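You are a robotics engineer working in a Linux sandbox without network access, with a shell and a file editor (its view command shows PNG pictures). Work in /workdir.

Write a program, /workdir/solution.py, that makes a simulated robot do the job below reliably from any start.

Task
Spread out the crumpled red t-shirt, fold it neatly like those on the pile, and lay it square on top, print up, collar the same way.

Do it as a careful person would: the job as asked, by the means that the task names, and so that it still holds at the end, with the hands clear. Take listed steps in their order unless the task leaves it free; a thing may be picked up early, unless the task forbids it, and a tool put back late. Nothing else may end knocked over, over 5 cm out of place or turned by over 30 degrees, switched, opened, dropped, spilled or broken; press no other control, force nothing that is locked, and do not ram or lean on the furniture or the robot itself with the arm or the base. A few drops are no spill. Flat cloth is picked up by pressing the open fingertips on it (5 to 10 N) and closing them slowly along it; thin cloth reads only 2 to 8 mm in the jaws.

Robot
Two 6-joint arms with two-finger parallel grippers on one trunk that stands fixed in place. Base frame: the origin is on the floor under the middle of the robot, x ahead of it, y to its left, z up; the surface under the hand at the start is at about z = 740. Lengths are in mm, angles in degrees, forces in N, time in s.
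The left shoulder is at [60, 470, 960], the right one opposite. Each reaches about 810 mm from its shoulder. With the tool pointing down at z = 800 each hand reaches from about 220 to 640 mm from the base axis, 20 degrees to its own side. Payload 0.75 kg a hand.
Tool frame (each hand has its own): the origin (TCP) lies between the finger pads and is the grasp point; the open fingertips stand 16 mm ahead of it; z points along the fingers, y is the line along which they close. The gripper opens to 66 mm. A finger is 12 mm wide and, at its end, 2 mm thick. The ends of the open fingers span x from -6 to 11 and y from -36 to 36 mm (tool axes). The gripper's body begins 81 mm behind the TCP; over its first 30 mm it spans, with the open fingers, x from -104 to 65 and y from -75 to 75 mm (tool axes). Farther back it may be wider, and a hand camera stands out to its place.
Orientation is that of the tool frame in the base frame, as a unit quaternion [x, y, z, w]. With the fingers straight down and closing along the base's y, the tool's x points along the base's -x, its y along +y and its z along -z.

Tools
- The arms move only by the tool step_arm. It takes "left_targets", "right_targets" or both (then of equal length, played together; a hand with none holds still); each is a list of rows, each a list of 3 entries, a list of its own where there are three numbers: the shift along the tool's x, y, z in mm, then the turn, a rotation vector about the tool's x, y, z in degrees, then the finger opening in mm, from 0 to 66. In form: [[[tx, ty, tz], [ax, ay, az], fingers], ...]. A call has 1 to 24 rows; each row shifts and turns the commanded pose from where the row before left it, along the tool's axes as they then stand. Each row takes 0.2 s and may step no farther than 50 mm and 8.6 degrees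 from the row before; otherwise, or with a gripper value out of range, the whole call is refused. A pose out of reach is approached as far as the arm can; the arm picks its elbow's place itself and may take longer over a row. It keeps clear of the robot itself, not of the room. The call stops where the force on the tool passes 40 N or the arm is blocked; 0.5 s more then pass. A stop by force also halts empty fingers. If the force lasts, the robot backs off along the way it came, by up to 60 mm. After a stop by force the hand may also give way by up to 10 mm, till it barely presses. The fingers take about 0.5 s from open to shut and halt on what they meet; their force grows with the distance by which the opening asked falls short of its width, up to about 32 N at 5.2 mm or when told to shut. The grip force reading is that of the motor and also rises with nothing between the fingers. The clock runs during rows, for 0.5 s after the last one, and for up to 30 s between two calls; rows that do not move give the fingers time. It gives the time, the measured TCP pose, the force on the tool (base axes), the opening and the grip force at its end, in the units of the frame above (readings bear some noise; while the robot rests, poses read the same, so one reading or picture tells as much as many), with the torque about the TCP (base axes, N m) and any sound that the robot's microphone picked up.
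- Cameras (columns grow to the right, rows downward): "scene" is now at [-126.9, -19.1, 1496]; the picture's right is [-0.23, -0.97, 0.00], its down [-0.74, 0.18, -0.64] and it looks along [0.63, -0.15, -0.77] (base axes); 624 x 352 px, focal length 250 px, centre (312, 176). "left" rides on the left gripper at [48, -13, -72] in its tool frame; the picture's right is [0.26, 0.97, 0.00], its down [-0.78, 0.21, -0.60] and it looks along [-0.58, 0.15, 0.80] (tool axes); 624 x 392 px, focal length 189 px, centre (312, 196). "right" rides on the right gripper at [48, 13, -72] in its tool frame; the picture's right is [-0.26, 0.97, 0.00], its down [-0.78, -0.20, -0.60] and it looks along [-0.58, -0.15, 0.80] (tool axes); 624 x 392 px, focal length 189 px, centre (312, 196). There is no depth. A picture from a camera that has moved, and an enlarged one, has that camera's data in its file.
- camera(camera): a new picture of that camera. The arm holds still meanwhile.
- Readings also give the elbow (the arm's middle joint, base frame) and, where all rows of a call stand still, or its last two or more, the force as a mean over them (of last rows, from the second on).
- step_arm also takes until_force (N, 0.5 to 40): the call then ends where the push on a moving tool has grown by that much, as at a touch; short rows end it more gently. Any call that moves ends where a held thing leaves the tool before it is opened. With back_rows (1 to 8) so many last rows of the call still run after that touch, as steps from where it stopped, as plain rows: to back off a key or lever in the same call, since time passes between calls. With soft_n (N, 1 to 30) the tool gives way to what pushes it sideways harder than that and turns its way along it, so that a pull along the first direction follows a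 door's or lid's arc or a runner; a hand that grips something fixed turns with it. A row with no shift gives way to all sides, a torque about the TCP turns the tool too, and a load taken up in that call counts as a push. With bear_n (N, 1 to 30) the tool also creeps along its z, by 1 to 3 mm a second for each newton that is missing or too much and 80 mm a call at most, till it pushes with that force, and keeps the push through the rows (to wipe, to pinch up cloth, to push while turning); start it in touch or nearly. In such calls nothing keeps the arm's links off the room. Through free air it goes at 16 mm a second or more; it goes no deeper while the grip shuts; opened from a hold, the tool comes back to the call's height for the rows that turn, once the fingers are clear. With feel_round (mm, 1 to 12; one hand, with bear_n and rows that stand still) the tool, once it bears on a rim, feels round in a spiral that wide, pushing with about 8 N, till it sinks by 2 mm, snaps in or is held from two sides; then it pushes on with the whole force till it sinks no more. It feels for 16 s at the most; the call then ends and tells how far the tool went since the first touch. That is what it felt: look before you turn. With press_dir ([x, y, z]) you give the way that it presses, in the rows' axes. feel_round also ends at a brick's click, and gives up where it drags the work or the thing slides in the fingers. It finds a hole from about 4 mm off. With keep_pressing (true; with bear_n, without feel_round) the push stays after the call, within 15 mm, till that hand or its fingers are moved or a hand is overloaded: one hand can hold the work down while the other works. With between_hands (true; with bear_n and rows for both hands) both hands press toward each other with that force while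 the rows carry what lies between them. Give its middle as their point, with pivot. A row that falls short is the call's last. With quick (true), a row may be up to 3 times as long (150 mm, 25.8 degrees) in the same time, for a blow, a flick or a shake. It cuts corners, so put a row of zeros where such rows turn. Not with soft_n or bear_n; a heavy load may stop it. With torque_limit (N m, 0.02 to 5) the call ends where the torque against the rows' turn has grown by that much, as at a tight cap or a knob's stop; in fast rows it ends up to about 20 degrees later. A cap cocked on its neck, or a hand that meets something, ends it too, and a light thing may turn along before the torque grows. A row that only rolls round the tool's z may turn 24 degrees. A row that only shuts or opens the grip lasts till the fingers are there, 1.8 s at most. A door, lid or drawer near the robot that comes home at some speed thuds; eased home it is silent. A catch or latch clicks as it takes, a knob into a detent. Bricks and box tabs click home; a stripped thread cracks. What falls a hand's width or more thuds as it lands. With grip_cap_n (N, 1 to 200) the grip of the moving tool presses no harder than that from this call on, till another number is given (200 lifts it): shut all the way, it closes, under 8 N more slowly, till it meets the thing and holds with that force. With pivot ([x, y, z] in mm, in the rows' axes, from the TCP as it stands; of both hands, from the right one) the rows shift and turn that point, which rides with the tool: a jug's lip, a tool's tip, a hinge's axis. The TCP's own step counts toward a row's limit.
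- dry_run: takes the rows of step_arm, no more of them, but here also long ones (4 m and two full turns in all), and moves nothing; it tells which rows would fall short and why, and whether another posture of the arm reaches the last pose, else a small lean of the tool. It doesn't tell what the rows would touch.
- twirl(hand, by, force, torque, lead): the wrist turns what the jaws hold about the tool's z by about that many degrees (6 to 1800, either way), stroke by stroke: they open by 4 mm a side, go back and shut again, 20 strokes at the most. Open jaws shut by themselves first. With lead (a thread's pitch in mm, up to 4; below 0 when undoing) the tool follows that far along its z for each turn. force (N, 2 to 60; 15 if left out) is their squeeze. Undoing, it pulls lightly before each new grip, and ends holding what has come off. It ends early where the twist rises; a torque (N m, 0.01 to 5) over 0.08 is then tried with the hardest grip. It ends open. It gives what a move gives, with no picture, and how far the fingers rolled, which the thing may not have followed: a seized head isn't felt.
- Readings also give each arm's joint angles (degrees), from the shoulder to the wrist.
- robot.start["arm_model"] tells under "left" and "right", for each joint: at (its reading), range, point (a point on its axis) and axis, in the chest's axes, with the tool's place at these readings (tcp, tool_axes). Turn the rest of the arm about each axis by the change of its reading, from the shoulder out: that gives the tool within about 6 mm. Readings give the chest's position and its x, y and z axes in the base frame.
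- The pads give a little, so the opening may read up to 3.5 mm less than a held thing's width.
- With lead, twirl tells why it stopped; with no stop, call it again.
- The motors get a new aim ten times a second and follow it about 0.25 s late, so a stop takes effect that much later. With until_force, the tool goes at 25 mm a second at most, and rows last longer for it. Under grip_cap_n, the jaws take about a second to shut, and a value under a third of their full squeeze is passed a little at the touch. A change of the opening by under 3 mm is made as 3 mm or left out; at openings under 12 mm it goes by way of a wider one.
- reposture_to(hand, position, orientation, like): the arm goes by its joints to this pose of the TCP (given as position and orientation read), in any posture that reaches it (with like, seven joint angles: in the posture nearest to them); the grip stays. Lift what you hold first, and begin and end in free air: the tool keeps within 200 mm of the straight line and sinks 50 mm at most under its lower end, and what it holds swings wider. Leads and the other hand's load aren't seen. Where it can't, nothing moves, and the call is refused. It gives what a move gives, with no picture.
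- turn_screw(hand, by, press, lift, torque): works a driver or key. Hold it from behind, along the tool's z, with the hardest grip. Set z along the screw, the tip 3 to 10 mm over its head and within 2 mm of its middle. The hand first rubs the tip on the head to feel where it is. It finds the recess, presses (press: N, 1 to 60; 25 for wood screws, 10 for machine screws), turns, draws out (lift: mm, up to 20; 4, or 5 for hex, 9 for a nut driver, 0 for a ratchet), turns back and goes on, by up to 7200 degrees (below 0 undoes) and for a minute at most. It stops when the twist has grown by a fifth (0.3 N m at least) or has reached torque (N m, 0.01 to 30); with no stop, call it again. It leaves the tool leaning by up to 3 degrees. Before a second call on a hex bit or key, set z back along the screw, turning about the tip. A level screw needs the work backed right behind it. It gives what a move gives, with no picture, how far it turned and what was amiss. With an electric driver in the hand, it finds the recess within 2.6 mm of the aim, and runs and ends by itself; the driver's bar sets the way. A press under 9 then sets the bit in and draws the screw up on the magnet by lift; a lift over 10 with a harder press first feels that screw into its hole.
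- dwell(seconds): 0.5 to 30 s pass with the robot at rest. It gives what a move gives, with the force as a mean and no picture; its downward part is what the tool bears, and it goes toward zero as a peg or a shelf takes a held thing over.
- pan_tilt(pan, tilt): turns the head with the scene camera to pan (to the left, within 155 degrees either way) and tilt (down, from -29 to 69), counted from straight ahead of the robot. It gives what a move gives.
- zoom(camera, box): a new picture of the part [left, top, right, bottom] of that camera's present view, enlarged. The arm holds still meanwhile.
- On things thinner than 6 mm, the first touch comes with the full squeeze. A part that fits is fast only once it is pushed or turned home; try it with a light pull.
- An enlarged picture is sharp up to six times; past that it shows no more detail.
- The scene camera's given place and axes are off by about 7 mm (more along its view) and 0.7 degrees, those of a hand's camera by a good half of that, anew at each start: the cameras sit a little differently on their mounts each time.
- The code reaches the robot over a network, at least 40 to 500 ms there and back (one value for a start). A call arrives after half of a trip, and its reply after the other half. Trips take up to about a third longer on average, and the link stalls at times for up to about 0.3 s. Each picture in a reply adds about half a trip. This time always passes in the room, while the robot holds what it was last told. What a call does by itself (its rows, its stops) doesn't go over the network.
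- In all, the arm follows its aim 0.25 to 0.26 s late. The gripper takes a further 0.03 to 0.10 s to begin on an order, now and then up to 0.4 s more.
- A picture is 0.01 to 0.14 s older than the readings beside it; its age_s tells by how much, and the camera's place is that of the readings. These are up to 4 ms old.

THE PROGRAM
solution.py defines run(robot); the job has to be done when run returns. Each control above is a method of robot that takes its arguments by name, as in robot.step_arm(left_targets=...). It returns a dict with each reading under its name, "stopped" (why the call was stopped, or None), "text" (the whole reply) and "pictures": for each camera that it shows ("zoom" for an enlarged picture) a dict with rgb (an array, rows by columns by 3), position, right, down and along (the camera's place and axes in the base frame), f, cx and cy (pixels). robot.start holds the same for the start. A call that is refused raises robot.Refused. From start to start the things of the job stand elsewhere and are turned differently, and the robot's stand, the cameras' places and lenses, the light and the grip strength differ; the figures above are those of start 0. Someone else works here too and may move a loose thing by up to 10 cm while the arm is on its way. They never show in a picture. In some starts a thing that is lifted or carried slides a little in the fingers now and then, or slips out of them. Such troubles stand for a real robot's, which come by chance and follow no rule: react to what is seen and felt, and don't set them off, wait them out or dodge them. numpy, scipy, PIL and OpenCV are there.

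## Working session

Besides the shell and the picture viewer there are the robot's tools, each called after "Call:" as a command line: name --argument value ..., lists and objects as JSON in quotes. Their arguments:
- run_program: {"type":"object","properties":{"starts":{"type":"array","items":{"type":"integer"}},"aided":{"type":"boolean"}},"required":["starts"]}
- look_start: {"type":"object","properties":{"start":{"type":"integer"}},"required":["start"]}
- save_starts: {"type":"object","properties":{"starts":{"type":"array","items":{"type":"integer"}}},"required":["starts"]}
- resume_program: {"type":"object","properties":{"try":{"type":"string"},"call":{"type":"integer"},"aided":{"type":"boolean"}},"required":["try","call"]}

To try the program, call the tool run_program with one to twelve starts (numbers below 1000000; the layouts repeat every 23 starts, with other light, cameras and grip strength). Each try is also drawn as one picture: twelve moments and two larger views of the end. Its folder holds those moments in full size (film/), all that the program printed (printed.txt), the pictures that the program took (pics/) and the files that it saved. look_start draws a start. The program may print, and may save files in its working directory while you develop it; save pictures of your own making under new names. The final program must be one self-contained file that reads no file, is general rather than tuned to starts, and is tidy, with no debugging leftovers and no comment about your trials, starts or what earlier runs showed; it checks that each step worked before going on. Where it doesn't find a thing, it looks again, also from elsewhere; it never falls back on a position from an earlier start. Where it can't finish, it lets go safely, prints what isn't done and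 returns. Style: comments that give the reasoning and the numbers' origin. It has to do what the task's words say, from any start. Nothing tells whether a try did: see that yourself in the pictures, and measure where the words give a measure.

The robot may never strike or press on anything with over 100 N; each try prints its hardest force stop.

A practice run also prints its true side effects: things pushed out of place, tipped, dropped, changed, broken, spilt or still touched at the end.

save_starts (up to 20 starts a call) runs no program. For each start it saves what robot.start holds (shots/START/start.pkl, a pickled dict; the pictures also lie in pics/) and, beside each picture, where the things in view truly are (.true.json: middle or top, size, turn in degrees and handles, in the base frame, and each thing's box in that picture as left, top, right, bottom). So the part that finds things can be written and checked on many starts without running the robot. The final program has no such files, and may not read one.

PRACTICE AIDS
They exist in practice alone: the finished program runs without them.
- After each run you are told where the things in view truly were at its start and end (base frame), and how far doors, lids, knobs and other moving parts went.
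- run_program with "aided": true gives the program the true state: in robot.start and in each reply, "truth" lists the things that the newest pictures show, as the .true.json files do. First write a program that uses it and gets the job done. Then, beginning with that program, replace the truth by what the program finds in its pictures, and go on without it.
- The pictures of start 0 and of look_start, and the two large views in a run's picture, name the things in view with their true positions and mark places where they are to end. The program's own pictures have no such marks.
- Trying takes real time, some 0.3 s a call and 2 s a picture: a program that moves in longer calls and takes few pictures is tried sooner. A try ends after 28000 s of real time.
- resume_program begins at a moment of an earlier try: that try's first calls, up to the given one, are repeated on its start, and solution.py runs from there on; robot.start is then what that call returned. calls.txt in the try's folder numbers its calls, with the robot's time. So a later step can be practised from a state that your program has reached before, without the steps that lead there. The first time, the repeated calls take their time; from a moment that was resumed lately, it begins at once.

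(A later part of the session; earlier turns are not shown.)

```bash
cd /workdir; sed -n 390,760p src/c_job.py; cat src/dev_log.py; cat build.sh final.sh; cat exp/real.py
```

```text
            sight = self.glance()
            edge, blunt = sight.corners()
            trail = np.where(edge[:, 0] < x + 135, 265 + side * (y - edge[:, 1]), 0)
            LOG('trail', trail.max())  #DEV
            if trail.max() > 135:
                break
            top -= min(195 - trail.max(), 120)       # it hangs shorter, and has to be lowered from further down
        # Of that end a sharp corner is taken, and rather on the far side, where the hanging part is not in the way.
        corner = edge[np.argmax(np.where(trail > trail.max() - 100, trail + 0.6 * edge[:, 0] - 700 * blunt, -np.inf))]
        self.pinch({other: on_table(other, corner + 19 * sight.inward(corner))}, sight, 40)
        return lowering == 0 and trail.max() > 165

    def shake_out(self, sight, hand, point):
        """Lay the shirt out by a diagonal.

        Hung from a corner, its lowest end is the opposite one. Hung from any other point, the lowest end is
        some corner at least, and the hands change over.
        """
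        self.gathered.append(point)
        self.pinch({hand: on_table(hand, point)}, sight)
        self.gathered.clear()
        for changes_left in (2, 1, 0):
            if self.take_lowest_end(hand) or not changes_left:
                break
            self.carry({hand: in_air(hand, vec(self.arms.tip(hand)[:2], TABLE + 140))})
            self.let_go(hand)
            hand = OTHER[hand]
        y = self.middle + 30
        span = self.stretch(y)
        # The shirt now hangs 300 deep. Laid away from the robot, its neck trails and comes to lie print down.
        self.carry(*(pair(x, y, TABLE + up, span) for x, up in ((325, 365), (355, 335), (580, 85), (620, 25))))
        self.gathered += [self.arms.tip(each)[:2] for each in HANDS]
        self.let_go(*HANDS)

    def stretch(self, y):
        """Raise both hands and part them till the cloth between them is nearly straight; gives their distance."""
        x = 520
        span = np.linalg.norm(self.arms.tip(LEFT) - self.arms.tip(RIGHT))
        self.carry(pair(450, y, 1090, span - 20), pair(x, y, 1140, span))
        zs, ys = np.meshgrid(np.arange(1220, 700, -CELL), np.arange(-300, 420, CELL), indexing='ij')
        for _ in range(2):
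            upright = self.zoom([x, -250, TABLE], [x, 380, 1200]).sample(np.dstack([np.full_like(ys, x), ys, zs]))
            mask = largest(opened(is_red(upright), 1))
            between = (abs(ys[0] - y) < span / 8) & mask.any(0)
            if not between.any():
                raise Setback('the shirt is not seen hanging')
            sag = np.mean([self.arms.tip(hand)[2] for hand in HANDS]) - np.median(zs[mask.argmax(0), 0][between])
            slack = 8 * max(sag, 0) ** 2 / (3 * span)     # a parabola's length beyond its chord
            LOG('span', span, 'sag', sag, 'slack', slack)  #DEV
            if slack < 12 or span >= 490:
                break
            span = min(span + 0.9 * slack, 490)
            self.carry(pair(x, y, 1140, span))
        return span

    @staticmethod
    def shoulder_goals(sight, seams):
        """Each hand's goal at a shoulder, closing along the shirt."""
        up = bearing(seams[LEFT] - seams[RIGHT]) + 90
        return {hand: on_table(hand, sight.within(seams[hand] + (GRIP_V - SEAM[1]) * direction(up), 15), up + 90 * SIDE[hand])
                for hand in HANDS}

    def lay_by_shoulders(self, sight, seams):
        """Hang the shirt from its shoulders and lay it toward the robot, so that the hem trails flat."""
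        goals = self.shoulder_goals(sight, seams)
        self.pinch(goals, sight, 34)
        self.gathered.clear()
        end = max(self.near + 50, 304)       # the collar stands 55 beyond the pinches and has to land on the table

        def at(ahead, up, lean=0):
            hands = pair(end + ahead, self.middle, TABLE + up, 2 * GRIP_U + 8, square=True)
            return {hand: goal._replace(rot=attitude(-90 * SIDE[hand], lean, 180)) if lean else goal for hand, goal in hands.items()}

        self.carry({hand: Goal(goal.tip + [20, 0, 120]) for hand, goal in goals.items()}, at(150, GRIP_V + 52))
        SNAP(self, (400, -250, 740), (500, 380, 1200))  #DEV
        # Turning back without a pause swings the hem out behind, so that it does not roll under as it lands.
        # At the end the fingers point at the robot, which holds the collar up till it is let go.
        self.carry(at(GRIP_V, GRIP_V + 24), at(GRIP_V - 50, GRIP_V - 41), at(150, 135, 5), at(60, 50, 25), at(20, 24, 32), at(0, 15, 32))
        SNAP(self, *WORK_BOX)  #DEV
        self.let_go(*HANDS)

    # ------------------------------------------------------------ folding

    def look_at_spread(self):
        sight = self.find_shirt()
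        if sight.lies_beside(self.flat):
            raise Spoilt('the spread shirt has been moved')
        return sight

    def turn_corners(self):
        """Turn the hem's corners over. If they lay flat, folding the sleeves would drag them into pleats."""
        line = self.line
        for _ in range(3):
            sight, paths = self.look_at_spread(), {}
            for hand in HANDS:
                sign = -SIDE[hand]       # the line heads for the robot, so the left hand's side is that of negative u
                width = sign * line.local(sight.edge(line.place(0, 42), sign * line.axes[0]))[0]
                if width > 132:
                    # The end is the pinch's mirror image, less the 35 mm that the jaws gather. It lies a little
                    # toward the collar, which leaves the side seam the slack that the sleeve will take up.
                    paths[hand] = [self.reached_along(hand, line, sign * u, v) for u, v in ((width - 14, 32), (2 * FOLD + 35 - 141, 42))]
            LOG('corners', {h: line.local(np.array(p)).round().tolist() for h, p in paths.items()})  #DEV
            if not paths:
                return
            self.pinch({hand: on_table(hand, path[0], line.heading + 180) for hand, path in paths.items()}, sight, 34)
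            for hand, path in paths.items():     # in turns, as the hands' rails would meet over the middle
                self.turn_over(hand, *path, 42, 14)
                self.wipe_off({hand: 28 * SIDE[hand] * line.axes[0]})
        raise Spoilt('the corners of the hem do not stay turned over')

    @staticmethod
    def reached_along(hand, line, u, v):
        """The place at u and v of the middle line's frame, moved toward the robot as far as the hand's reach asks."""
        places = line.place(u, v + np.arange(0, 80, 4))
        return next((place for place in places if on_table(hand, place)), places[-1])

    def fold_sleeves(self):
        """Carry each sleeve's tip across the back till its shoulder is folded at FOLD; the side comes along."""
        sight, line = self.look_at_spread(), self.line
        edge = line.local(outline(sight.mask))
        tips = {hand: edge[np.argmax(edge @ [-SIDE[hand], 0.15])] + [20 * SIDE[hand], -3] for hand in HANDS}
        tips = {hand: tip for hand, tip in tips.items() if abs(tip[0]) > 140}       # after a setback, one may be done
        if tips:
            self.pinch({hand: on_table(hand, line.place(*tip), line.heading + 180) for hand, tip in tips.items()}, sight, 40)
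        for hand in tips:
            lowest = 17 if hand == LEFT else 23      # any lower, the fingers drag the layers beneath along
            sign = -SIDE[hand]
            outward = sign * line.axes[0]
            u, v = tips[hand] * [sign, 1]
            if v > 280:          # a sleeve that has merely swung about its seam straightens half way as it is carried
                straight = SEAM + unit(SLEEVE_TIP - SEAM) * min(np.hypot(u - SEAM[0], v - SEAM[1]), 116) - [10, 9]
                u, v = (vec(u, v) + straight) / 2
            # The tip's mirror image, less the 25 mm that the jaws gather and 15 more, since a fold cannot be let out
            # again; 12 toward the collar keeps the side straight.
            begin, end = line.place(*tips[hand]), line.place(sign * (2 * FOLD + 40 - u), v + 12)
            # Flatter than a half circle, so that the flap never gets taut and pulls at the rest.
            self.turn_over(hand, begin, end, 0.34 * np.linalg.norm(end - begin), lowest + 20)
            sight = self.glance(TABLE + 8)
            across, shoulder = (sign * line.local(sight.sides(line, range(330, 385, 10)))[:, 0])[::-sign]
            armpit = max(sign * line.local(sight.edge(line.place(0, v), outward))[0] for v in range(215, 265, 10))
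            if armpit < shoulder - 35:       # hidden by the arm
                armpit = shoulder
            # The first fold pulls the whole shirt 4 mm its way; the second has to give the right width.
            wanted = FOLD - 4 if hand == LEFT else across + 2 * FOLD
            # A fold follows its tip half way. Toward the collar the tip pulls at the armpit, else at the shoulder.
            excess = np.clip(vec(shoulder, armpit) - wanted, -4, 32)
            shift = -(excess @ [1.2, 0.8]) * outward + np.clip(excess @ [-1.6, 1.6], -28, 12) * line.axes[1]
            LOG('fold at', across, shoulder, armpit, 'shift', (shift @ line.axes.T).round(), 'more', excess @ [1.2, 0.8])  #DEV
            place = self.arms.asked[hand].tip[:2]
            self.carry({hand: Goal(vec(place + 0.75 * shift, TABLE + lowest + 14))}, {hand: Goal(vec(place + shift, TABLE + lowest))}, step=25)
            self.wipe_off({hand: -38 * outward})

    def look_at_strip(self):
        """The shirt with its sides folded in, and its outline in the frame of its middle line."""
        sight = self.find_shirt(TABLE + 8)
        top, low = (sight.sides(self.line, vs).mean(0) for vs in ((300, 330, 360), (100, 140, 180)))
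        # A hem that flares unevenly feigns a turn of up to 4 degrees.
        turn = wrap(bearing(top - low) - self.line.heading)
        heading = self.line.heading + turn - np.clip(turn, -4, 4)
        self.line = Frame(sight.edge(top - 230 * direction(heading), -direction(heading)), heading)
        edge = self.line.local(outline(sight.mask))
        strip(sight, self.line); LOG('strip', self.line.origin.round(), round(self.line.heading, 1), 'length', edge[:, 1].max().round(), 'top', abs(edge[edge[:, 1] > 200, 0]).max().round(), 'all', abs(edge[:, 0]).max().round())  #DEV
        if edge[:, 1].max() < 360 or abs(edge[edge[:, 1] > 200, 0]).max() > 125:
            raise Spoilt('the sides are not folded in')
        return sight, edge

    def tuck_sides(self):
        """Where a side between hem and sleeve is still too wide, draw its flap further in."""
        sight, edge = self.look_at_strip()
        for hand, allowed in ((LEFT, 101), (RIGHT, 101), (LEFT, 104), (RIGHT, 104)):
            line, sign, low = self.line, -SIDE[hand], edge[edge[:, 1] < 200]
            width, v = low[np.argmax(sign * low[:, 0])] * [sign, 1]
            LOG('side', hand, width, v)  #DEV
            if width > allowed:
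                # The flap is taken by its middle and closing along it; its edge follows after 22 mm.
                begin = width - max(0.6 * (HEM[0] - width), 16)
                end = max(begin - (width - FOLD - 4) - 22, 22)
                path = [self.reached_along(hand, line, sign * u, max(v, 42)) for u in (begin, end)]
                self.pinch({hand: on_table(hand, path[0], line.heading + 90 * SIDE[hand])}, sight, 30)
                self.turn_over(hand, *path, 30, 14)
                self.wipe_off({hand: vec(0, 0)})
                sight, edge = self.look_at_strip()

    def fold_in_half(self):
        """Bring the shoulders over the hem, and so far beyond it that the packet is as long as those on the pile."""
        sight, edge = self.look_at_strip()
        self.demand(abs(edge[:, 0]).max() < 108, 'the sides are not folded in neatly')
        line = self.line
        # Pinch 16 mm inside each corner of the shoulders, clear of the stiff neckband.
        points = {hand: sight.edge(side + 16 * SIDE[hand] * line.axes[0], line.axes[1]) - 16 * line.axes[1]
                  for hand, side in zip(HANDS, sight.sides(line, range(335, 375, 8))[::-1])}
        # The fingers close across the corner, and point at the robot so far that the rails clear its plate.
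        short = max(max(250, self.near + 12) - min(point[0] for point in points.values()), 0)
        points = {hand: point - short * line.axes[1] for hand, point in points.items()}
        self.pinch({hand: on_table(hand, points[hand], line.heading + 55 * SIDE[hand], 28) for hand in HANDS}, sight, 35, thick=14)
        span = np.linalg.norm(points[LEFT] - points[RIGHT])
        here = Frame((points[LEFT] + points[RIGHT]) / 2, line.heading + 180)
        # The hem has to come to x = 575 for the hands to reach past it; lifting alone draws it in by 30.
        back = np.clip(line.origin[0] - 605, 0, here.origin[0] - 210)
        lifted = Frame(here.place(0, -back), here.heading)
        self.carry(facing(here, span - 12, -0.3 * back, TABLE + 80, 120), facing(lifted, span - 14, 0, TABLE + 125, 112))
        sight = self.glance(TABLE + 6)
        # What still lies on the table has swung after the hands, and the top half is laid along it.
        far = here.local(line.origin)[1] - back - 30
        there = Frame(sight.sides(here, far - vec(60, 75, 90)).mean(0), here.heading)
        hem = np.mean([there.local(sight.edge(there.place(u, 0), there.axes[1]))[1] for u in (-55, 0, 55)])
        # The top half gets half of what the shoulders pass the hem by; the bend and the hem's sliding along take 20.
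        end = hem + 2 * (NEAT_SIZE[1] - 16) - LENGTH - short
        LOG('length', 'back', back, 'hem', there.place(0, hem), 'end', there.place(0, end), 'heading', here.heading, there.heading)  #DEV
        # Lower than 110 the sleeves drag and bunch up; much higher they swing out sideways. The way down is an
        # arc about the fold, since a top half that still slid forward would take the bottom half along.
        for ahead, up, yaw in ((0.75 * (end - there.local(lifted.origin)[1]), 118, 102), (170, 126, 88), (66, 122, 74), (34, 85, 66), (13, 50, 60), (0, 21, 60)):
            self.steer(facing(there, span - 2, end - ahead, TABLE + up, yaw))
        self.wipe_off({hand: 38 * there.axes[1] + 6 * SIDE[hand] * there.axes[0] for hand in HANDS})
        self.hem_half = self.look_at_packet()[1].local(outline(sight.mask))

    # ------------------------------------------------------------ onto the pile

    def look_at_packet(self):
        sight = self.find_shirt(TABLE + 13)
        packet, size = fit_box(sight.mask, self.line.heading + 180, 3)
        LOG('packet', packet.origin.round(), round(packet.heading, 1), size.round(), 'out', sticks_out(sight.mask, packet, size), 'print', area(sight.printed))  #DEV
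        if abs(size - SEEN_SIZE).max() > 55 or area(sight.printed) < 1500:
            raise Spoilt('the shirt is not folded in half')
        self.demand(abs(size - SEEN_SIZE).max() < 25 and sticks_out(sight.mask, packet, size) < 15, 'the packet is not neat')
        return sight, packet, size

    def fetch_pile(self):
        """Slide the pile as near to the packet as leaves room for the right hand between them."""
        _, packet, size = self.look_at_packet()
        self.look_at_pile()
        self.bring_pile(min(packet.origin[1] - size[0] / 2 - 45 - NEAT_SIZE[0] / 2, -215))

    def lay_on_pile(self):
        """Carry the packet by both sides of its open end, through all layers, and lay it away from the robot."""
        if self.laid:
            return
        sight, packet, size = self.look_at_packet()
        # The hem lies hidden under the shoulders. The pinches stay 32 short of it and 27 inside the narrower half,
        # so that the outer fingers come down just beside that half's edge. The top half shows alone beyond the hem.
        u, v = self.hem_half.T
        grip = np.clip(min(v[abs(u - each) < 10].max(initial=0) for each in (-45, 45)) - 32, 0, size[1] / 2 - 45)
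        tops = packet.local(sight.sides(packet, size[1] / 2 - vec(25, 30, 35)))[:, 0] * [1, -1] + 4
        us = {hand: SIDE[hand] * max((SIDE[hand] * u)[(abs(v - grip) < 6) & (SIDE[hand] * u > 0)].min(initial=top) - 27, 46)
              for hand, top in zip(HANDS, tops)}
        tail = size[1] / 2 + grip
        shape = packet.local(outline(sight.mask))[::2]
        LOG('tail', tail, 'grip', packet.place(0, grip), us, 'tops', tops)  #DEV
        # The top half alone, bunched in the jaws, reads up to 4.5 mm.
        self.pinch(astride(packet, us, grip, TABLE), sight, 66, thick=14, inward=6, least=4.8)
        us = {hand: packet.local(self.arms.tip(hand)[:2])[0] for hand in HANDS}
        clear = PILE_TOP + tail + 40
        self.carry(*(astride(packet, us, grip - back, z, 8) for back, z in ((10, TABLE + 70), (60, TABLE + 150), (90, clear))), step=30)
        aim = pile = self.pile = find_pile(self.zoom(*PILE_BOX)) or self.pile
        LOG('pile at', self.pile.origin.round(), round(self.pile.heading))  #DEV
        path = (0.97, clear), (0.92, PILE_TOP + tail), (0.45, PILE_TOP + 0.7 * tail), (0.06, PILE_TOP + 50), (0, PILE_TOP + 18)
        # The tail does not lie out fully, so the packet comes out 8 shorter.
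        wanted = Frame(pile.place(0, 4), pile.heading)
        # Over so short a span, a few mm of error in the hands turn the packet by several degrees. So its tail is
        # looked at before the hands let go, and if it is off, it is lifted and laid again with a corrected aim.
        for trial in range(3):
            ways = [astride(aim, us, grip - 3 - back * tail, z, 6 * back) for back, z in path]
            self.steer(*ways, step=30)
            lies = self.glance(PILE_TOP + 12, PILE_BOX).locate(shape[shape[:, 1] < grip - 45], pile) or wanted
            miss = abs(wanted.local(lies.place(*CORNERS.T)) - CORNERS).max()
            LOG('trial', trial, pile.local(lies.origin).round(), round(wrap(lies.heading - pile.heading), 1), 'miss', miss, 'at', [vec(pile.local(self.arms.tip(h)[:2]), self.arms.tip(h)[2] - PILE_TOP).round() for h in HANDS], 'grip', grip)  #DEV
            if miss < 11 + 4 * trial or trial == 2:
                break
            self.carry(*ways[-2::-1], step=30)
            # The tail swings with the hands and overdoes their turn, so that is corrected by two thirds only.
            aim = aim.carried(lies, Frame(wanted.origin, wanted.heading + wrap(lies.heading - wanted.heading) / 3))
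        self.laid = True
        self.wipe_off({hand: 40 * SIDE[hand] * pile.axes[0] for hand in HANDS}, 38, rise=7)     # so as not to drag the pile

    def look_on_pile(self):
        sight = self.find_shirt(PILE_TOP + 12, PILE_BOX)
        return sight, *fit_box(sight.mask, self.pile.heading, 3)

    def amiss_on_pile(self):
        """What is wrong with the shirt on the pile by the task's measures, if anything."""
        sight, packet, size = self.look_on_pile()
        self.riding = self.riding or packet
        u, v = self.pile.local(outline(sight.mask)).T
        far = self.pile.local(packet.place(0, size[1] / 2))[1]
        edges = vec(u.max(), -u.min(), far, -v.min()) - np.repeat(SEEN_SIZE / 2, 2)
        LOG('on pile', self.pile.local(packet.origin).round(), round(wrap(packet.heading - self.pile.heading), 1), size.round(), 'out', sticks_out(sight.mask, packet, size), 'edges', edges.round())  #DEV
        if abs(edges).max() > 25 or abs(wrap(packet.heading - self.pile.heading)) > 10:
            return 'the shirt does not lie square on the pile'
        if abs(size - SEEN_SIZE).max() > 25 or sticks_out(sight.mask, packet, size) > 15:
            return 'the shirt on the pile is not folded neatly'
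        return None

    def check_on_pile(self):
        amiss = self.amiss_on_pile()
        self.demand(amiss is None, amiss)

    # ------------------------------------------------------------ the whole

    def set_down(self):
        """Lower what is still held onto the middle of the table, and clear the hands."""
        arms = self.arms
        holding = [hand for hand in HANDS if arms.asked[hand].gap == 0 and arms.tip(hand)[2] > TABLE + 70]
        empty = [hand for hand in HANDS if hand not in holding]
        if empty:
            self.let_go(*empty)
        if holding:
            span = np.linalg.norm(arms.tip(LEFT) - arms.tip(RIGHT)) * (len(holding) - 1)
            high = max(TABLE + 250, *(arms.tip(hand)[2] for hand in holding))
            for x, z in ((400, high), (480, TABLE + 200), (self.near + 110, TABLE + 40)):
                tips = {hand: vec(x, self.middle + 30 + SIDE[hand] * span / 2, z) for hand in holding}
                # Two hands stay turned as they are, which keeps them clear of each other.
                arms.move({hand: Goal(tip) if span else in_air(hand, tip) for hand, tip in tips.items()})
            self.let_go(*holding)

    def attempt(self, step):
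        """Run a step; after a setback, clear the hands and give the setback."""
        try:
            step()
            return None
        except (Setback, self.robot.Refused) as setback:
            print('%s: %s' % (step.__name__, setback))
            LOG('SETBACK', step.__name__, setback)  #DEV
            for _ in range(2):
                with suppress(Setback, self.robot.Refused):
                    self.set_down()
                    return setback
            for hand in HANDS:
                self.arms.unwind(hand)
            return setback

    def finish(self):
        """Put the pile back in its place and say how the job stands."""
        amiss = self.amiss_on_pile() if self.laid else 'the shirt is not folded and on the pile'
        if not self.laid:
            with suppress(Setback):
                self.look_at_pile()
        self.move_pile(self.home, 16, 28)
        print('Not done: %s.' % amiss if amiss else 'The shirt lies folded on the pile.')
        if np.linalg.norm(self.pile.origin - self.home.origin) > 50:
            print('Not done: the pile is not back in its place.')

    def do(self):
        steps = [self.prepare, self.spread_out, self.turn_corners, self.fold_sleeves, self.tuck_sides, self.fold_in_half,
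                 self.fetch_pile, self.lay_on_pile, self.check_on_pile]
        stage = setbacks = 0
        while stage < len(steps) and setbacks < 10:
            setback = self.attempt(steps[stage])
            setbacks += setback is not None
            if setback is None:
                stage += 1
            elif isinstance(setback, Spoilt):
                stage, self.restarts = 1, self.restarts + (stage > 1)
        if self.home is None or (self.attempt(self.finish) and self.attempt(self.finish)):
            print('Not done: the job could not be finished.')


def run(robot):
    Job(robot).do()


# ---- dev logging
import time as _time, pickle as _pickle, os as _os
_T=[_time.time()]
def LOG(*a):
    with open('log.txt','a') as f: print(*a,file=f)
class Spy:
    def __init__(s,robot): s.r=robot; s.start=robot.start; s.Refused=robot.Refused; s.n=0; s.clock=robot.start['clock']; s.limit=s.clock+320; s.truth(robot.start)
    def truth(s,r):
        for t in r.get('truth') or []:
            if 'own_corners' in t: s.shirt=t; LOG('     truth',np.array(t['own_corners']).astype(int).tolist(),'neck',np.array(t['neck']).astype(int).tolist(),'open',t['lies_open'],'top',t['top_z'],'centre',t['centre'],'corners',np.array(t['corners']).astype(int).tolist())
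        P=[(np.array(t['centre']).astype(int).tolist(),t['yaw']) for t in sorted(r.get('truth') or [],key=lambda t:-t['centre'][2]) if t['name'].startswith('folded')]
        if P and P!=s.__dict__.get('pile'): s.pile=P; LOG('     green',*P)
    def __getattr__(s,name):
        def call(**kw):
            import sys
            if s.clock>s.limit: raise SystemError('dev time limit')
            r=getattr(s.r,name)(**kw); s.n+=1; s.clock=r.get('clock') or s.clock
            fr=sys._getframe(1); who=[]
            while fr and len(who)<2:
                if fr.f_code.co_name not in('play','move','run','<module>'): who.append(fr.f_code.co_name)
                fr=fr.f_back
            line=f"{s.n} t={r.get('clock','')} real={_time.time()-_T[0]:.0f} {name} {'<'.join(who)}"; _T[0]=_time.time()
            if name=='step_arm':
                for h in HANDS:
                    if h+'_targets' in kw:
                        tip=np.array(r[h+'_position'])+Rot.from_quat(r[h+'_orientation']).apply(TIP)
                        line+=f" | {h[0]} {tip.round().astype(int).tolist()} F{np.round(r[h+'_contact_force']).astype(int).tolist()} gap {r[h+'_finger_gap']}/{r[h+'_grip_force']:.0f} w{np.round(r[h+'_joint angles'][4:]).astype(int).tolist()}"
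                extra=[l for l in r['text'].split('\n') if not l.startswith(('left_','right_','chest','head','clock','stops so far','left joints','right joints'))]
                if extra or r['stopped']: line+=f"\n    !! {r['stopped']} {extra}"
            LOG(line); s.truth(r); return r
        return call
def dump(j): _pickle.dump(dict(fix=j.fix.as_rotvec(),pile=(j.pile.origin,j.pile.heading),near=j.near,middle=j.middle,view=j.view.__dict__),open('state.pkl','wb'))
def restore(robot,run):
    import glob
    d=_pickle.load(open(glob.glob('/workdir/runs/'+run+'*/state.pkl')[0],'rb')); j=Job(robot)
    j.fix=Rot.from_rotvec(d['fix']); j.home=j.pile=Frame(*d['pile']); j.near=d['near']; j.middle=d['middle']; j.view=Picture.__new__(Picture); j.view.__dict__=d['view']
    dump(j); return j
def variant():
    import fcntl
    with open('/workdir/exp/queue','r+') as f:
        fcntl.flock(f,fcntl.LOCK_EX); L=f.read().strip().split('\n'); f.seek(0); f.truncate(); f.write('\n'.join(L[1:]+L[:1])+'\n')
    LOG('variant',L[0]); print(L[0]); return eval('dict('+L[0]+')')
def SNAP(j,low=(200,-520,740),high=(620,200,1050)): j.zoom(low,high)
def strip(s,f,vs=range(20,420,55)): LOG('   widths',[(v,)+tuple(round(f.local(s.edge(f.place(0,v),sg*f.axes[0]))[0]) for sg in(-1,1)) for v in vs])
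def HOVER(j,goals):
    for h,g in goals.items():
        j.robot.camera(camera=h); LOG('hover',h,g.tip.round(1).tolist(),j.arms.tip(h).round(1).tolist())
#!/bin/bash
cd /workdir; cat src/[a-c]_*.py src/dev_log.py exp/$1.py > solution.py; python -m py_compile solution.py
#!/bin/bash
cd /workdir; cat src/[a-c]_*.py | grep -v '#DEV$' > solution.py; python -m py_compile solution.py
def run(robot):
    robot=Spy(robot); robot.limit+=260; j=Job(robot)
    try: j.do()
    except SystemError as e: print(e)
```

```bash
cd /workdir; ls runs | tail -30; grep -v "truth\|widths\|green\|^chain\|^pushed" runs/055_start65/log.txt | sed -n 100,175p | cut -c1-260
```

```text
044_start0
044_start20
045_start13
045_start14
046_start30
046_start39
047_start31
047_start39
048_start43
048_start44
049_start39
049_start43
049_start45
049_start46
049_start48
049_start57
050_start39
050_start43
050_start45
050_start46
051_start39
051_start43
051_start45
051_start46
052_start37
052_start62
053_start37
054_start37
055_start63
055_start65
79 t=122.0 real=9 step_arm press<press_and_shut | l [260, 122, 751] F[-1, 6, 13] gap 35.5/1 w[56, 32, -128] | r [256, -15, 747] F[0, -2, 6] gap 34.5/0 w[45, 33, -103]
80 t=122.8 real=8 step_arm press<press_and_shut | l [260, 121, 751] F[-2, 6, 15] gap 35.5/1 w[56, 32, -128] | r [256, -14, 747] F[0, -3, 8] gap 34.5/0 w[46, 33, -103]
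81 t=124.0 real=14 step_arm press<press_and_shut | l [261, 119, 752] F[-2, 6, 16] gap 2.5/24 w[57, 32, -129] | r [257, -11, 746] F[-1, -2, 10] gap 3.8/7 w[47, 32, -104]
82 t=125.4 real=18 step_arm carry<fold_in_half | l [216, 113, 861] F[5, -8, -3] gap 2.5/24 w[20, 33, -67] | r [211, -11, 856] F[4, 8, -4] gap 2.7/5 w[11, 37, -50]
83 t= real=3 zoom zoom<glance
length back 46.36530968794074 hem [580.59121271  52.15693813] end [591.58810171  51.89534238] heading -1.3627041459358225 -1.3627041459358225
84 t=126.8 real=21 step_arm carry<steer | l [300, 126, 866] F[-6, 6, -1] gap 2.4/24 w[20, 36, -69] | r [297, -9, 872] F[-6, -9, 0] gap 2.7/5 w[11, 42, -48]
85 t=128.3 real=19 step_arm carry<steer | l [424, 127, 868] F[-9, 6, -1] gap 2.4/24 w[18, 43, -62] | r [422, -11, 864] F[-9, -9, 0] gap 2.7/4 w[10, 50, -43]
86 t=129.5 real=14 step_arm carry<steer | l [529, 126, 861] F[-11, 6, -1] gap 2.4/24 w[14, 51, -50] | r [525, -15, 861] F[-13, -11, 0] gap 2.7/5 w[8, 59, -34]
87 t=130.5 real=9 step_arm carry<steer | l [558, 120, 822] F[-11, 7, 2] gap 2.4/24 w[11, 50, -41] | r [554, -15, 827] F[-9, -8, 2] gap 2.7/5 w[7, 52, -27]
88 t=131.5 real=9 step_arm carry<steer | l [579, 118, 790] F[-14, 8, 3] gap 2.4/24 w[9, 49, -35] | r [578, -16, 788] F[-13, -12, 2] gap 2.7/5 w[6, 43, -22]
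89 t=132.3 real=9 step_arm carry<steer | l [596, 119, 765] F[-16, 8, 3] gap 2.4/24 w[10, 49, -35] | r [593, -13, 766] F[3, 2, 2] gap 2.9/5 w[9, 31, -26]
90 t=133.9 real=13 step_arm wipe_off<fold_in_half | l [637, 129, 791] F[-15, 8, 0] gap 24.4/0 w[10, 59, -36] | r [627, -26, 778] F[-6, -4, -2] gap 23.8/0 w[11, 38, -29]
91 t=137.4 real=7 step_arm step_aside<wipe_off | l [306, 467, 976] F[8, -1, 1] gap 40.4/0 w[1, 76, -1] | r [301, -465, 981] F[7, 0, 1] gap 39.8/0 w[1, 77, 0]
92 t= real=1 zoom zoom<search
packet [507.  56.] 2.6 [190. 223.] out 9.22649532744687 print 2848.0
demand the packet is not neat True
93 t= real=1 zoom zoom<search
packet [508.  56.] 2.6 [190. 222.] out 9.318521815108753 print 2824.0
demand the packet is not neat True
94 t= real=1 zoom zoom<search
pile at [ 370. -380.] 2
95 t=142.0 real=4 step_arm push_pile<move_pile | r [374, -494, 764] F[2, -2, 3] gap 65.8/0 w[28, 42, -131]
96 t=146.0 real=4 step_arm feel_down<push_pile | r [372, -494, 745] F[-2, 2, 1] gap 65.5/0 w[30, 40, -134]
    !! stopped in row 17 (right hand): the force on the tool changed by as much as was asked; the commanded pose now lies on the row's line, as far along as the tool got ["stopped in row 17 (right hand): the force on the tool changed by as much as was asked; t
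touch [ 372. -494.  745.] 1.4 stopped in row 17 
97 t=147.2 real=2 step_arm push_pile<move_pile | r [366, -479, 750] F[7, -4, -5] gap 65.7/0 w[28, 40, -128]
98 t=148.5 real=4 step_arm push_pile<move_pile | r [365, -442, 750] F[6, -2, -5] gap 65.8/0 w[30, 37, -123]
99 t=149.7 real=5 step_arm push_pile<move_pile | r [365, -409, 749] F[7, -3, -5] gap 65.8/0 w[32, 35, -119]
100 t=151.1 real=5 step_arm push_pile<move_pile | r [361, -374, 748] F[3, -1, -5] gap 65.8/0 w[33, 33, -113]
101 t=152.3 real=4 step_arm push_pile<move_pile | r [359, -343, 749] F[1, -1, -4] gap 65.8/0 w[34, 32, -107]
102 t=153.5 real=4 step_arm push_pile<move_pile | r [360, -311, 754] F[-2, -4, 1] gap 65.8/0 w[34, 31, -101]
103 t=157.7 real=5 step_arm push_pile<move_pile | r [298, -467, 975] F[1, 1, -5] gap 39.8/0 w[0, 78, 0]
104 t= real=1 zoom zoom<search
pile at [ 365. -211.] 4
105 t= real=1 zoom zoom<search
packet [507.  56.] 2.6 [190. 223.] out 9.41054830277065 print 2816.0
demand the packet is not neat True
tail 148.56189261551083 grip [544.41027291  58.1310691 ] {'left': np.float64(52.803214092603426), 'right': np.float64(-57.299161453530544)} tops [96.22982254 97.        ]
106 t=161.4 real=6 step_arm pinch<lay_on_pile | l [542, 111, 798] F[-9, 5, 3] gap 66.0/0 w[29, 26, 12] | r [547, -3, 794] F[-15, -14, 0] gap 65.8/0 w[12, 62, 34]
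107 t= real=2 zoom zoom<glance
108 t=162.6 real=9 step_arm press<press_and_shut | l [545, 108, 772] F[-9, 6, 8] gap 65.7/0 w[34, 22, 7] | r [548, 1, 764] F[4, 3, 2] gap 65.8/0 w[13, 53, 32]
109 t=163.4 real=7 step_arm press<press_and_shut | l [547, 107, 772] F[-5, 5, 10] gap 65.7/0 w[34, 22, 6] | r [550, 4, 759] F[9, 8, 10] gap 65.0/0 w[15, 48, 30]
110 t=165.1 real=21 step_arm press<press_and_shut | l [549, 100, 759] F[-4, 4, 10] gap 4.8/24 w[35, 21, 6] | r [552, 9, 748] F[5, 4, 8] gap 4.5/24 w[16, 43, 28]
111 t=167.1 real=23 step_arm pinch<lay_on_pile | r [552, 16, 762] F[-8, -5, 5] gap 64.5/0 w[16, 42, 29]
112 t=168.5 real=16 step_arm pinch<lay_on_pile | r [547, 5, 791] F[4, 4, 1] gap 65.5/0 w[13, 58, 33]
113 t=169.5 real=14 step_arm press<press_and_shut | r [549, 9, 768] F[3, 2, 3] gap 65.5/0 w[14, 51, 32]
114 t=170.4 real=12 step_arm press<press_and_shut | r [551, 12, 760] F[12, 9, 9] gap 64.6/0 w[15, 45, 29]
115 t=172.1 real=23 step_arm press<press_and_shut | r [554, 18, 749] F[0, -2, 8] gap 6.8/4 w[17, 41, 28]
116 t=174.9 real=32 step_arm carry<lay_on_pile | l [457, 94, 967] F[-1, 1, -6] gap 4.6/24 w[11, 43, 37] | r [459, 15, 954] F[1, -1, -5] gap 6.1/4 w[8, 79, 45]
117 t= real=2 zoom zoom<lay_on_pile
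pile at [ 364. -211.] 5
118 t=178.1 real=26 step_arm carry<steer | l [254, -184, 1013] F[-4, 19, -5] gap 4.6/24 w[-17, 64, 85] | r [258, -251, 1012] F[5, 6, 2] gap 6.3/3 w[13, 62, 30]
119 t=179.3 real=11 step_arm carry<steer | l [255, -184, 953] F[-5, 21, -5] gap 4.6/24 w[-17, 65, 85] | r [264, -263, 957] F[0, 1, 4] gap 6.3/4 w[17, 51, 23]
120 t=180.5 real=11 step_arm carry<steer | l [329, -171, 904] F[-7, 19, -2] gap 4.6/24 w[-13, 58, 79] | r [329, -254, 903] F[-7, -2, 0] gap 6.5/4 w[23, 42, 10]
121 t=181.7 real=16 step_arm carry<steer | l [387, -170, 852] F[-9, 21, -1] gap 4.6/25 w[-10, 52, 74] | r [391, -251, 851] F[-7, -3, 2] gap 6.3/4 w[28, 37, -1]
122 t=182.7 real=13 step_arm carry<steer | l [396, -170, 825] F[-4, 3, 3] gap 4.6/24 w[-10, 49, 73] | r [401, -249, 820] F[-8, -2, 2] gap 6.3/3 w[32, 33, -6]
123 t= real=2 zoom zoom<glance
misfit 2.8
trial 0 [ 14. -26.] 21.0 miss 71.42500054803861 at [array([39., 34., 23.]), array([-40.,  33.,  18.])] grip 37.17629564847
124 t=185.7 real=40 step_arm carry<lay_on_pile | l [258, -184, 966] F[6, -23, 2] gap 4.6/24 w[-17, 64, 86] | r [260, -260, 982] F[1, 0, -6] gap 6.3/4 w[15, 58, 27]
125 t=187.1 real=15 step_arm carry<steer | l [287, -175, 988] F[4, -14, 1] gap 4.6/24 w[-4, 62, 63] | r [275, -248, 997] F[-4, -5, -4] gap 6.1/4 w[7, 56, 48]
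126 t=188.2 real=11 step_arm carry<steer | l [298, -173, 976] F[-8, 21, -5] gap 4.6/24 w[-4, 64, 62] | r [285, -248, 957] F[0, 0, 3] gap 6.1/4 w[9, 46, 44]
127 t=189.6 real=17 step_arm carry<steer | l [363, -184, 903] F[-9, 18, 0] gap 4.6/25 w[0, 55, 56] | r [349, -265, 900] F[-7, -2, 1] gap 6.1/4 w[18, 37, 26]
128 t=190.8 real=13 step_arm carry<steer | l [423, -192, 854] F[-11, 17, 3] gap 4.6/24 w[4, 37, 49] | r [407, -272, 852] F[-7, -1, 2] gap 6.1/3 w[25, 32, 13]
129 t=192.0 real=13 step_arm carry<steer | l [434, -198, 829] F[3, -5, 3] gap 4.6/24 w[8, 26, 45] | r [423, -275, 820] F[-8, -2, 3] gap 6.1/4 w[30, 28, 6]
130 t= real=3 zoom zoom<glance
misfit 3.2
trial 1 [14. 10.] 6.0 miss 26.71863639921341 at [array([ 8., 70., 27.]), array([-68.,  53.,  18.])] grip 37.17629564847
131 t=194.8 real=35 step_arm carry<lay_on_pile | l [295, -175, 958] F[-1, 2, -6] gap 4.5/24 w[-4, 62, 62] | r [278, -251, 982] F[2, 0, -6] gap 6.3/4 w[8, 54, 47]
132 t=195.8 real=10 step_arm carry<steer | l [288, -184, 985] F[3, -10, -1] gap 4.5/24 w[-2, 59, 58] | r [270, -254, 992] F[4, 1, -2] gap 6.1/3 w[4, 56, 54]
133 t=197.0 real=11 step_arm carry<steer | l [289, -183, 975] F[-7, 21, -5] gap 4.5/24 w[-1, 61, 58] | r [273, -259, 962] F[0, 1, 4] gap 6.1/4 w[6, 47, 51]
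134 t=198.4 real=15 step_arm carry<steer | l [363, -200, 904] F[-9, 18, -2] gap 4.5/24 w[3, 50, 50] | r [338, -276, 901] F[-6, -3, 0] gap 6.1/4 w[15, 36, 31]
135 t=199.6 real=16 step_arm carry<steer | l [418, -211, 855] F[-2, 4, 2] gap 4.5/24 w[11, 28, 40] | r [397, -290, 850] F[-7, -1, 2] gap 6.1/4 w[24, 30, 15]
136 t=200.6 real=21 step_arm carry<steer | l [427, -217, 826] F[3, -1, 3] gap 4.3/24 w[45, 9, 4] | r [410, -292, 820] F[-7, -3, 4] gap 6.1/4 w[30, 26, 8]
137 t= real=5 zoom zoom<glance
```

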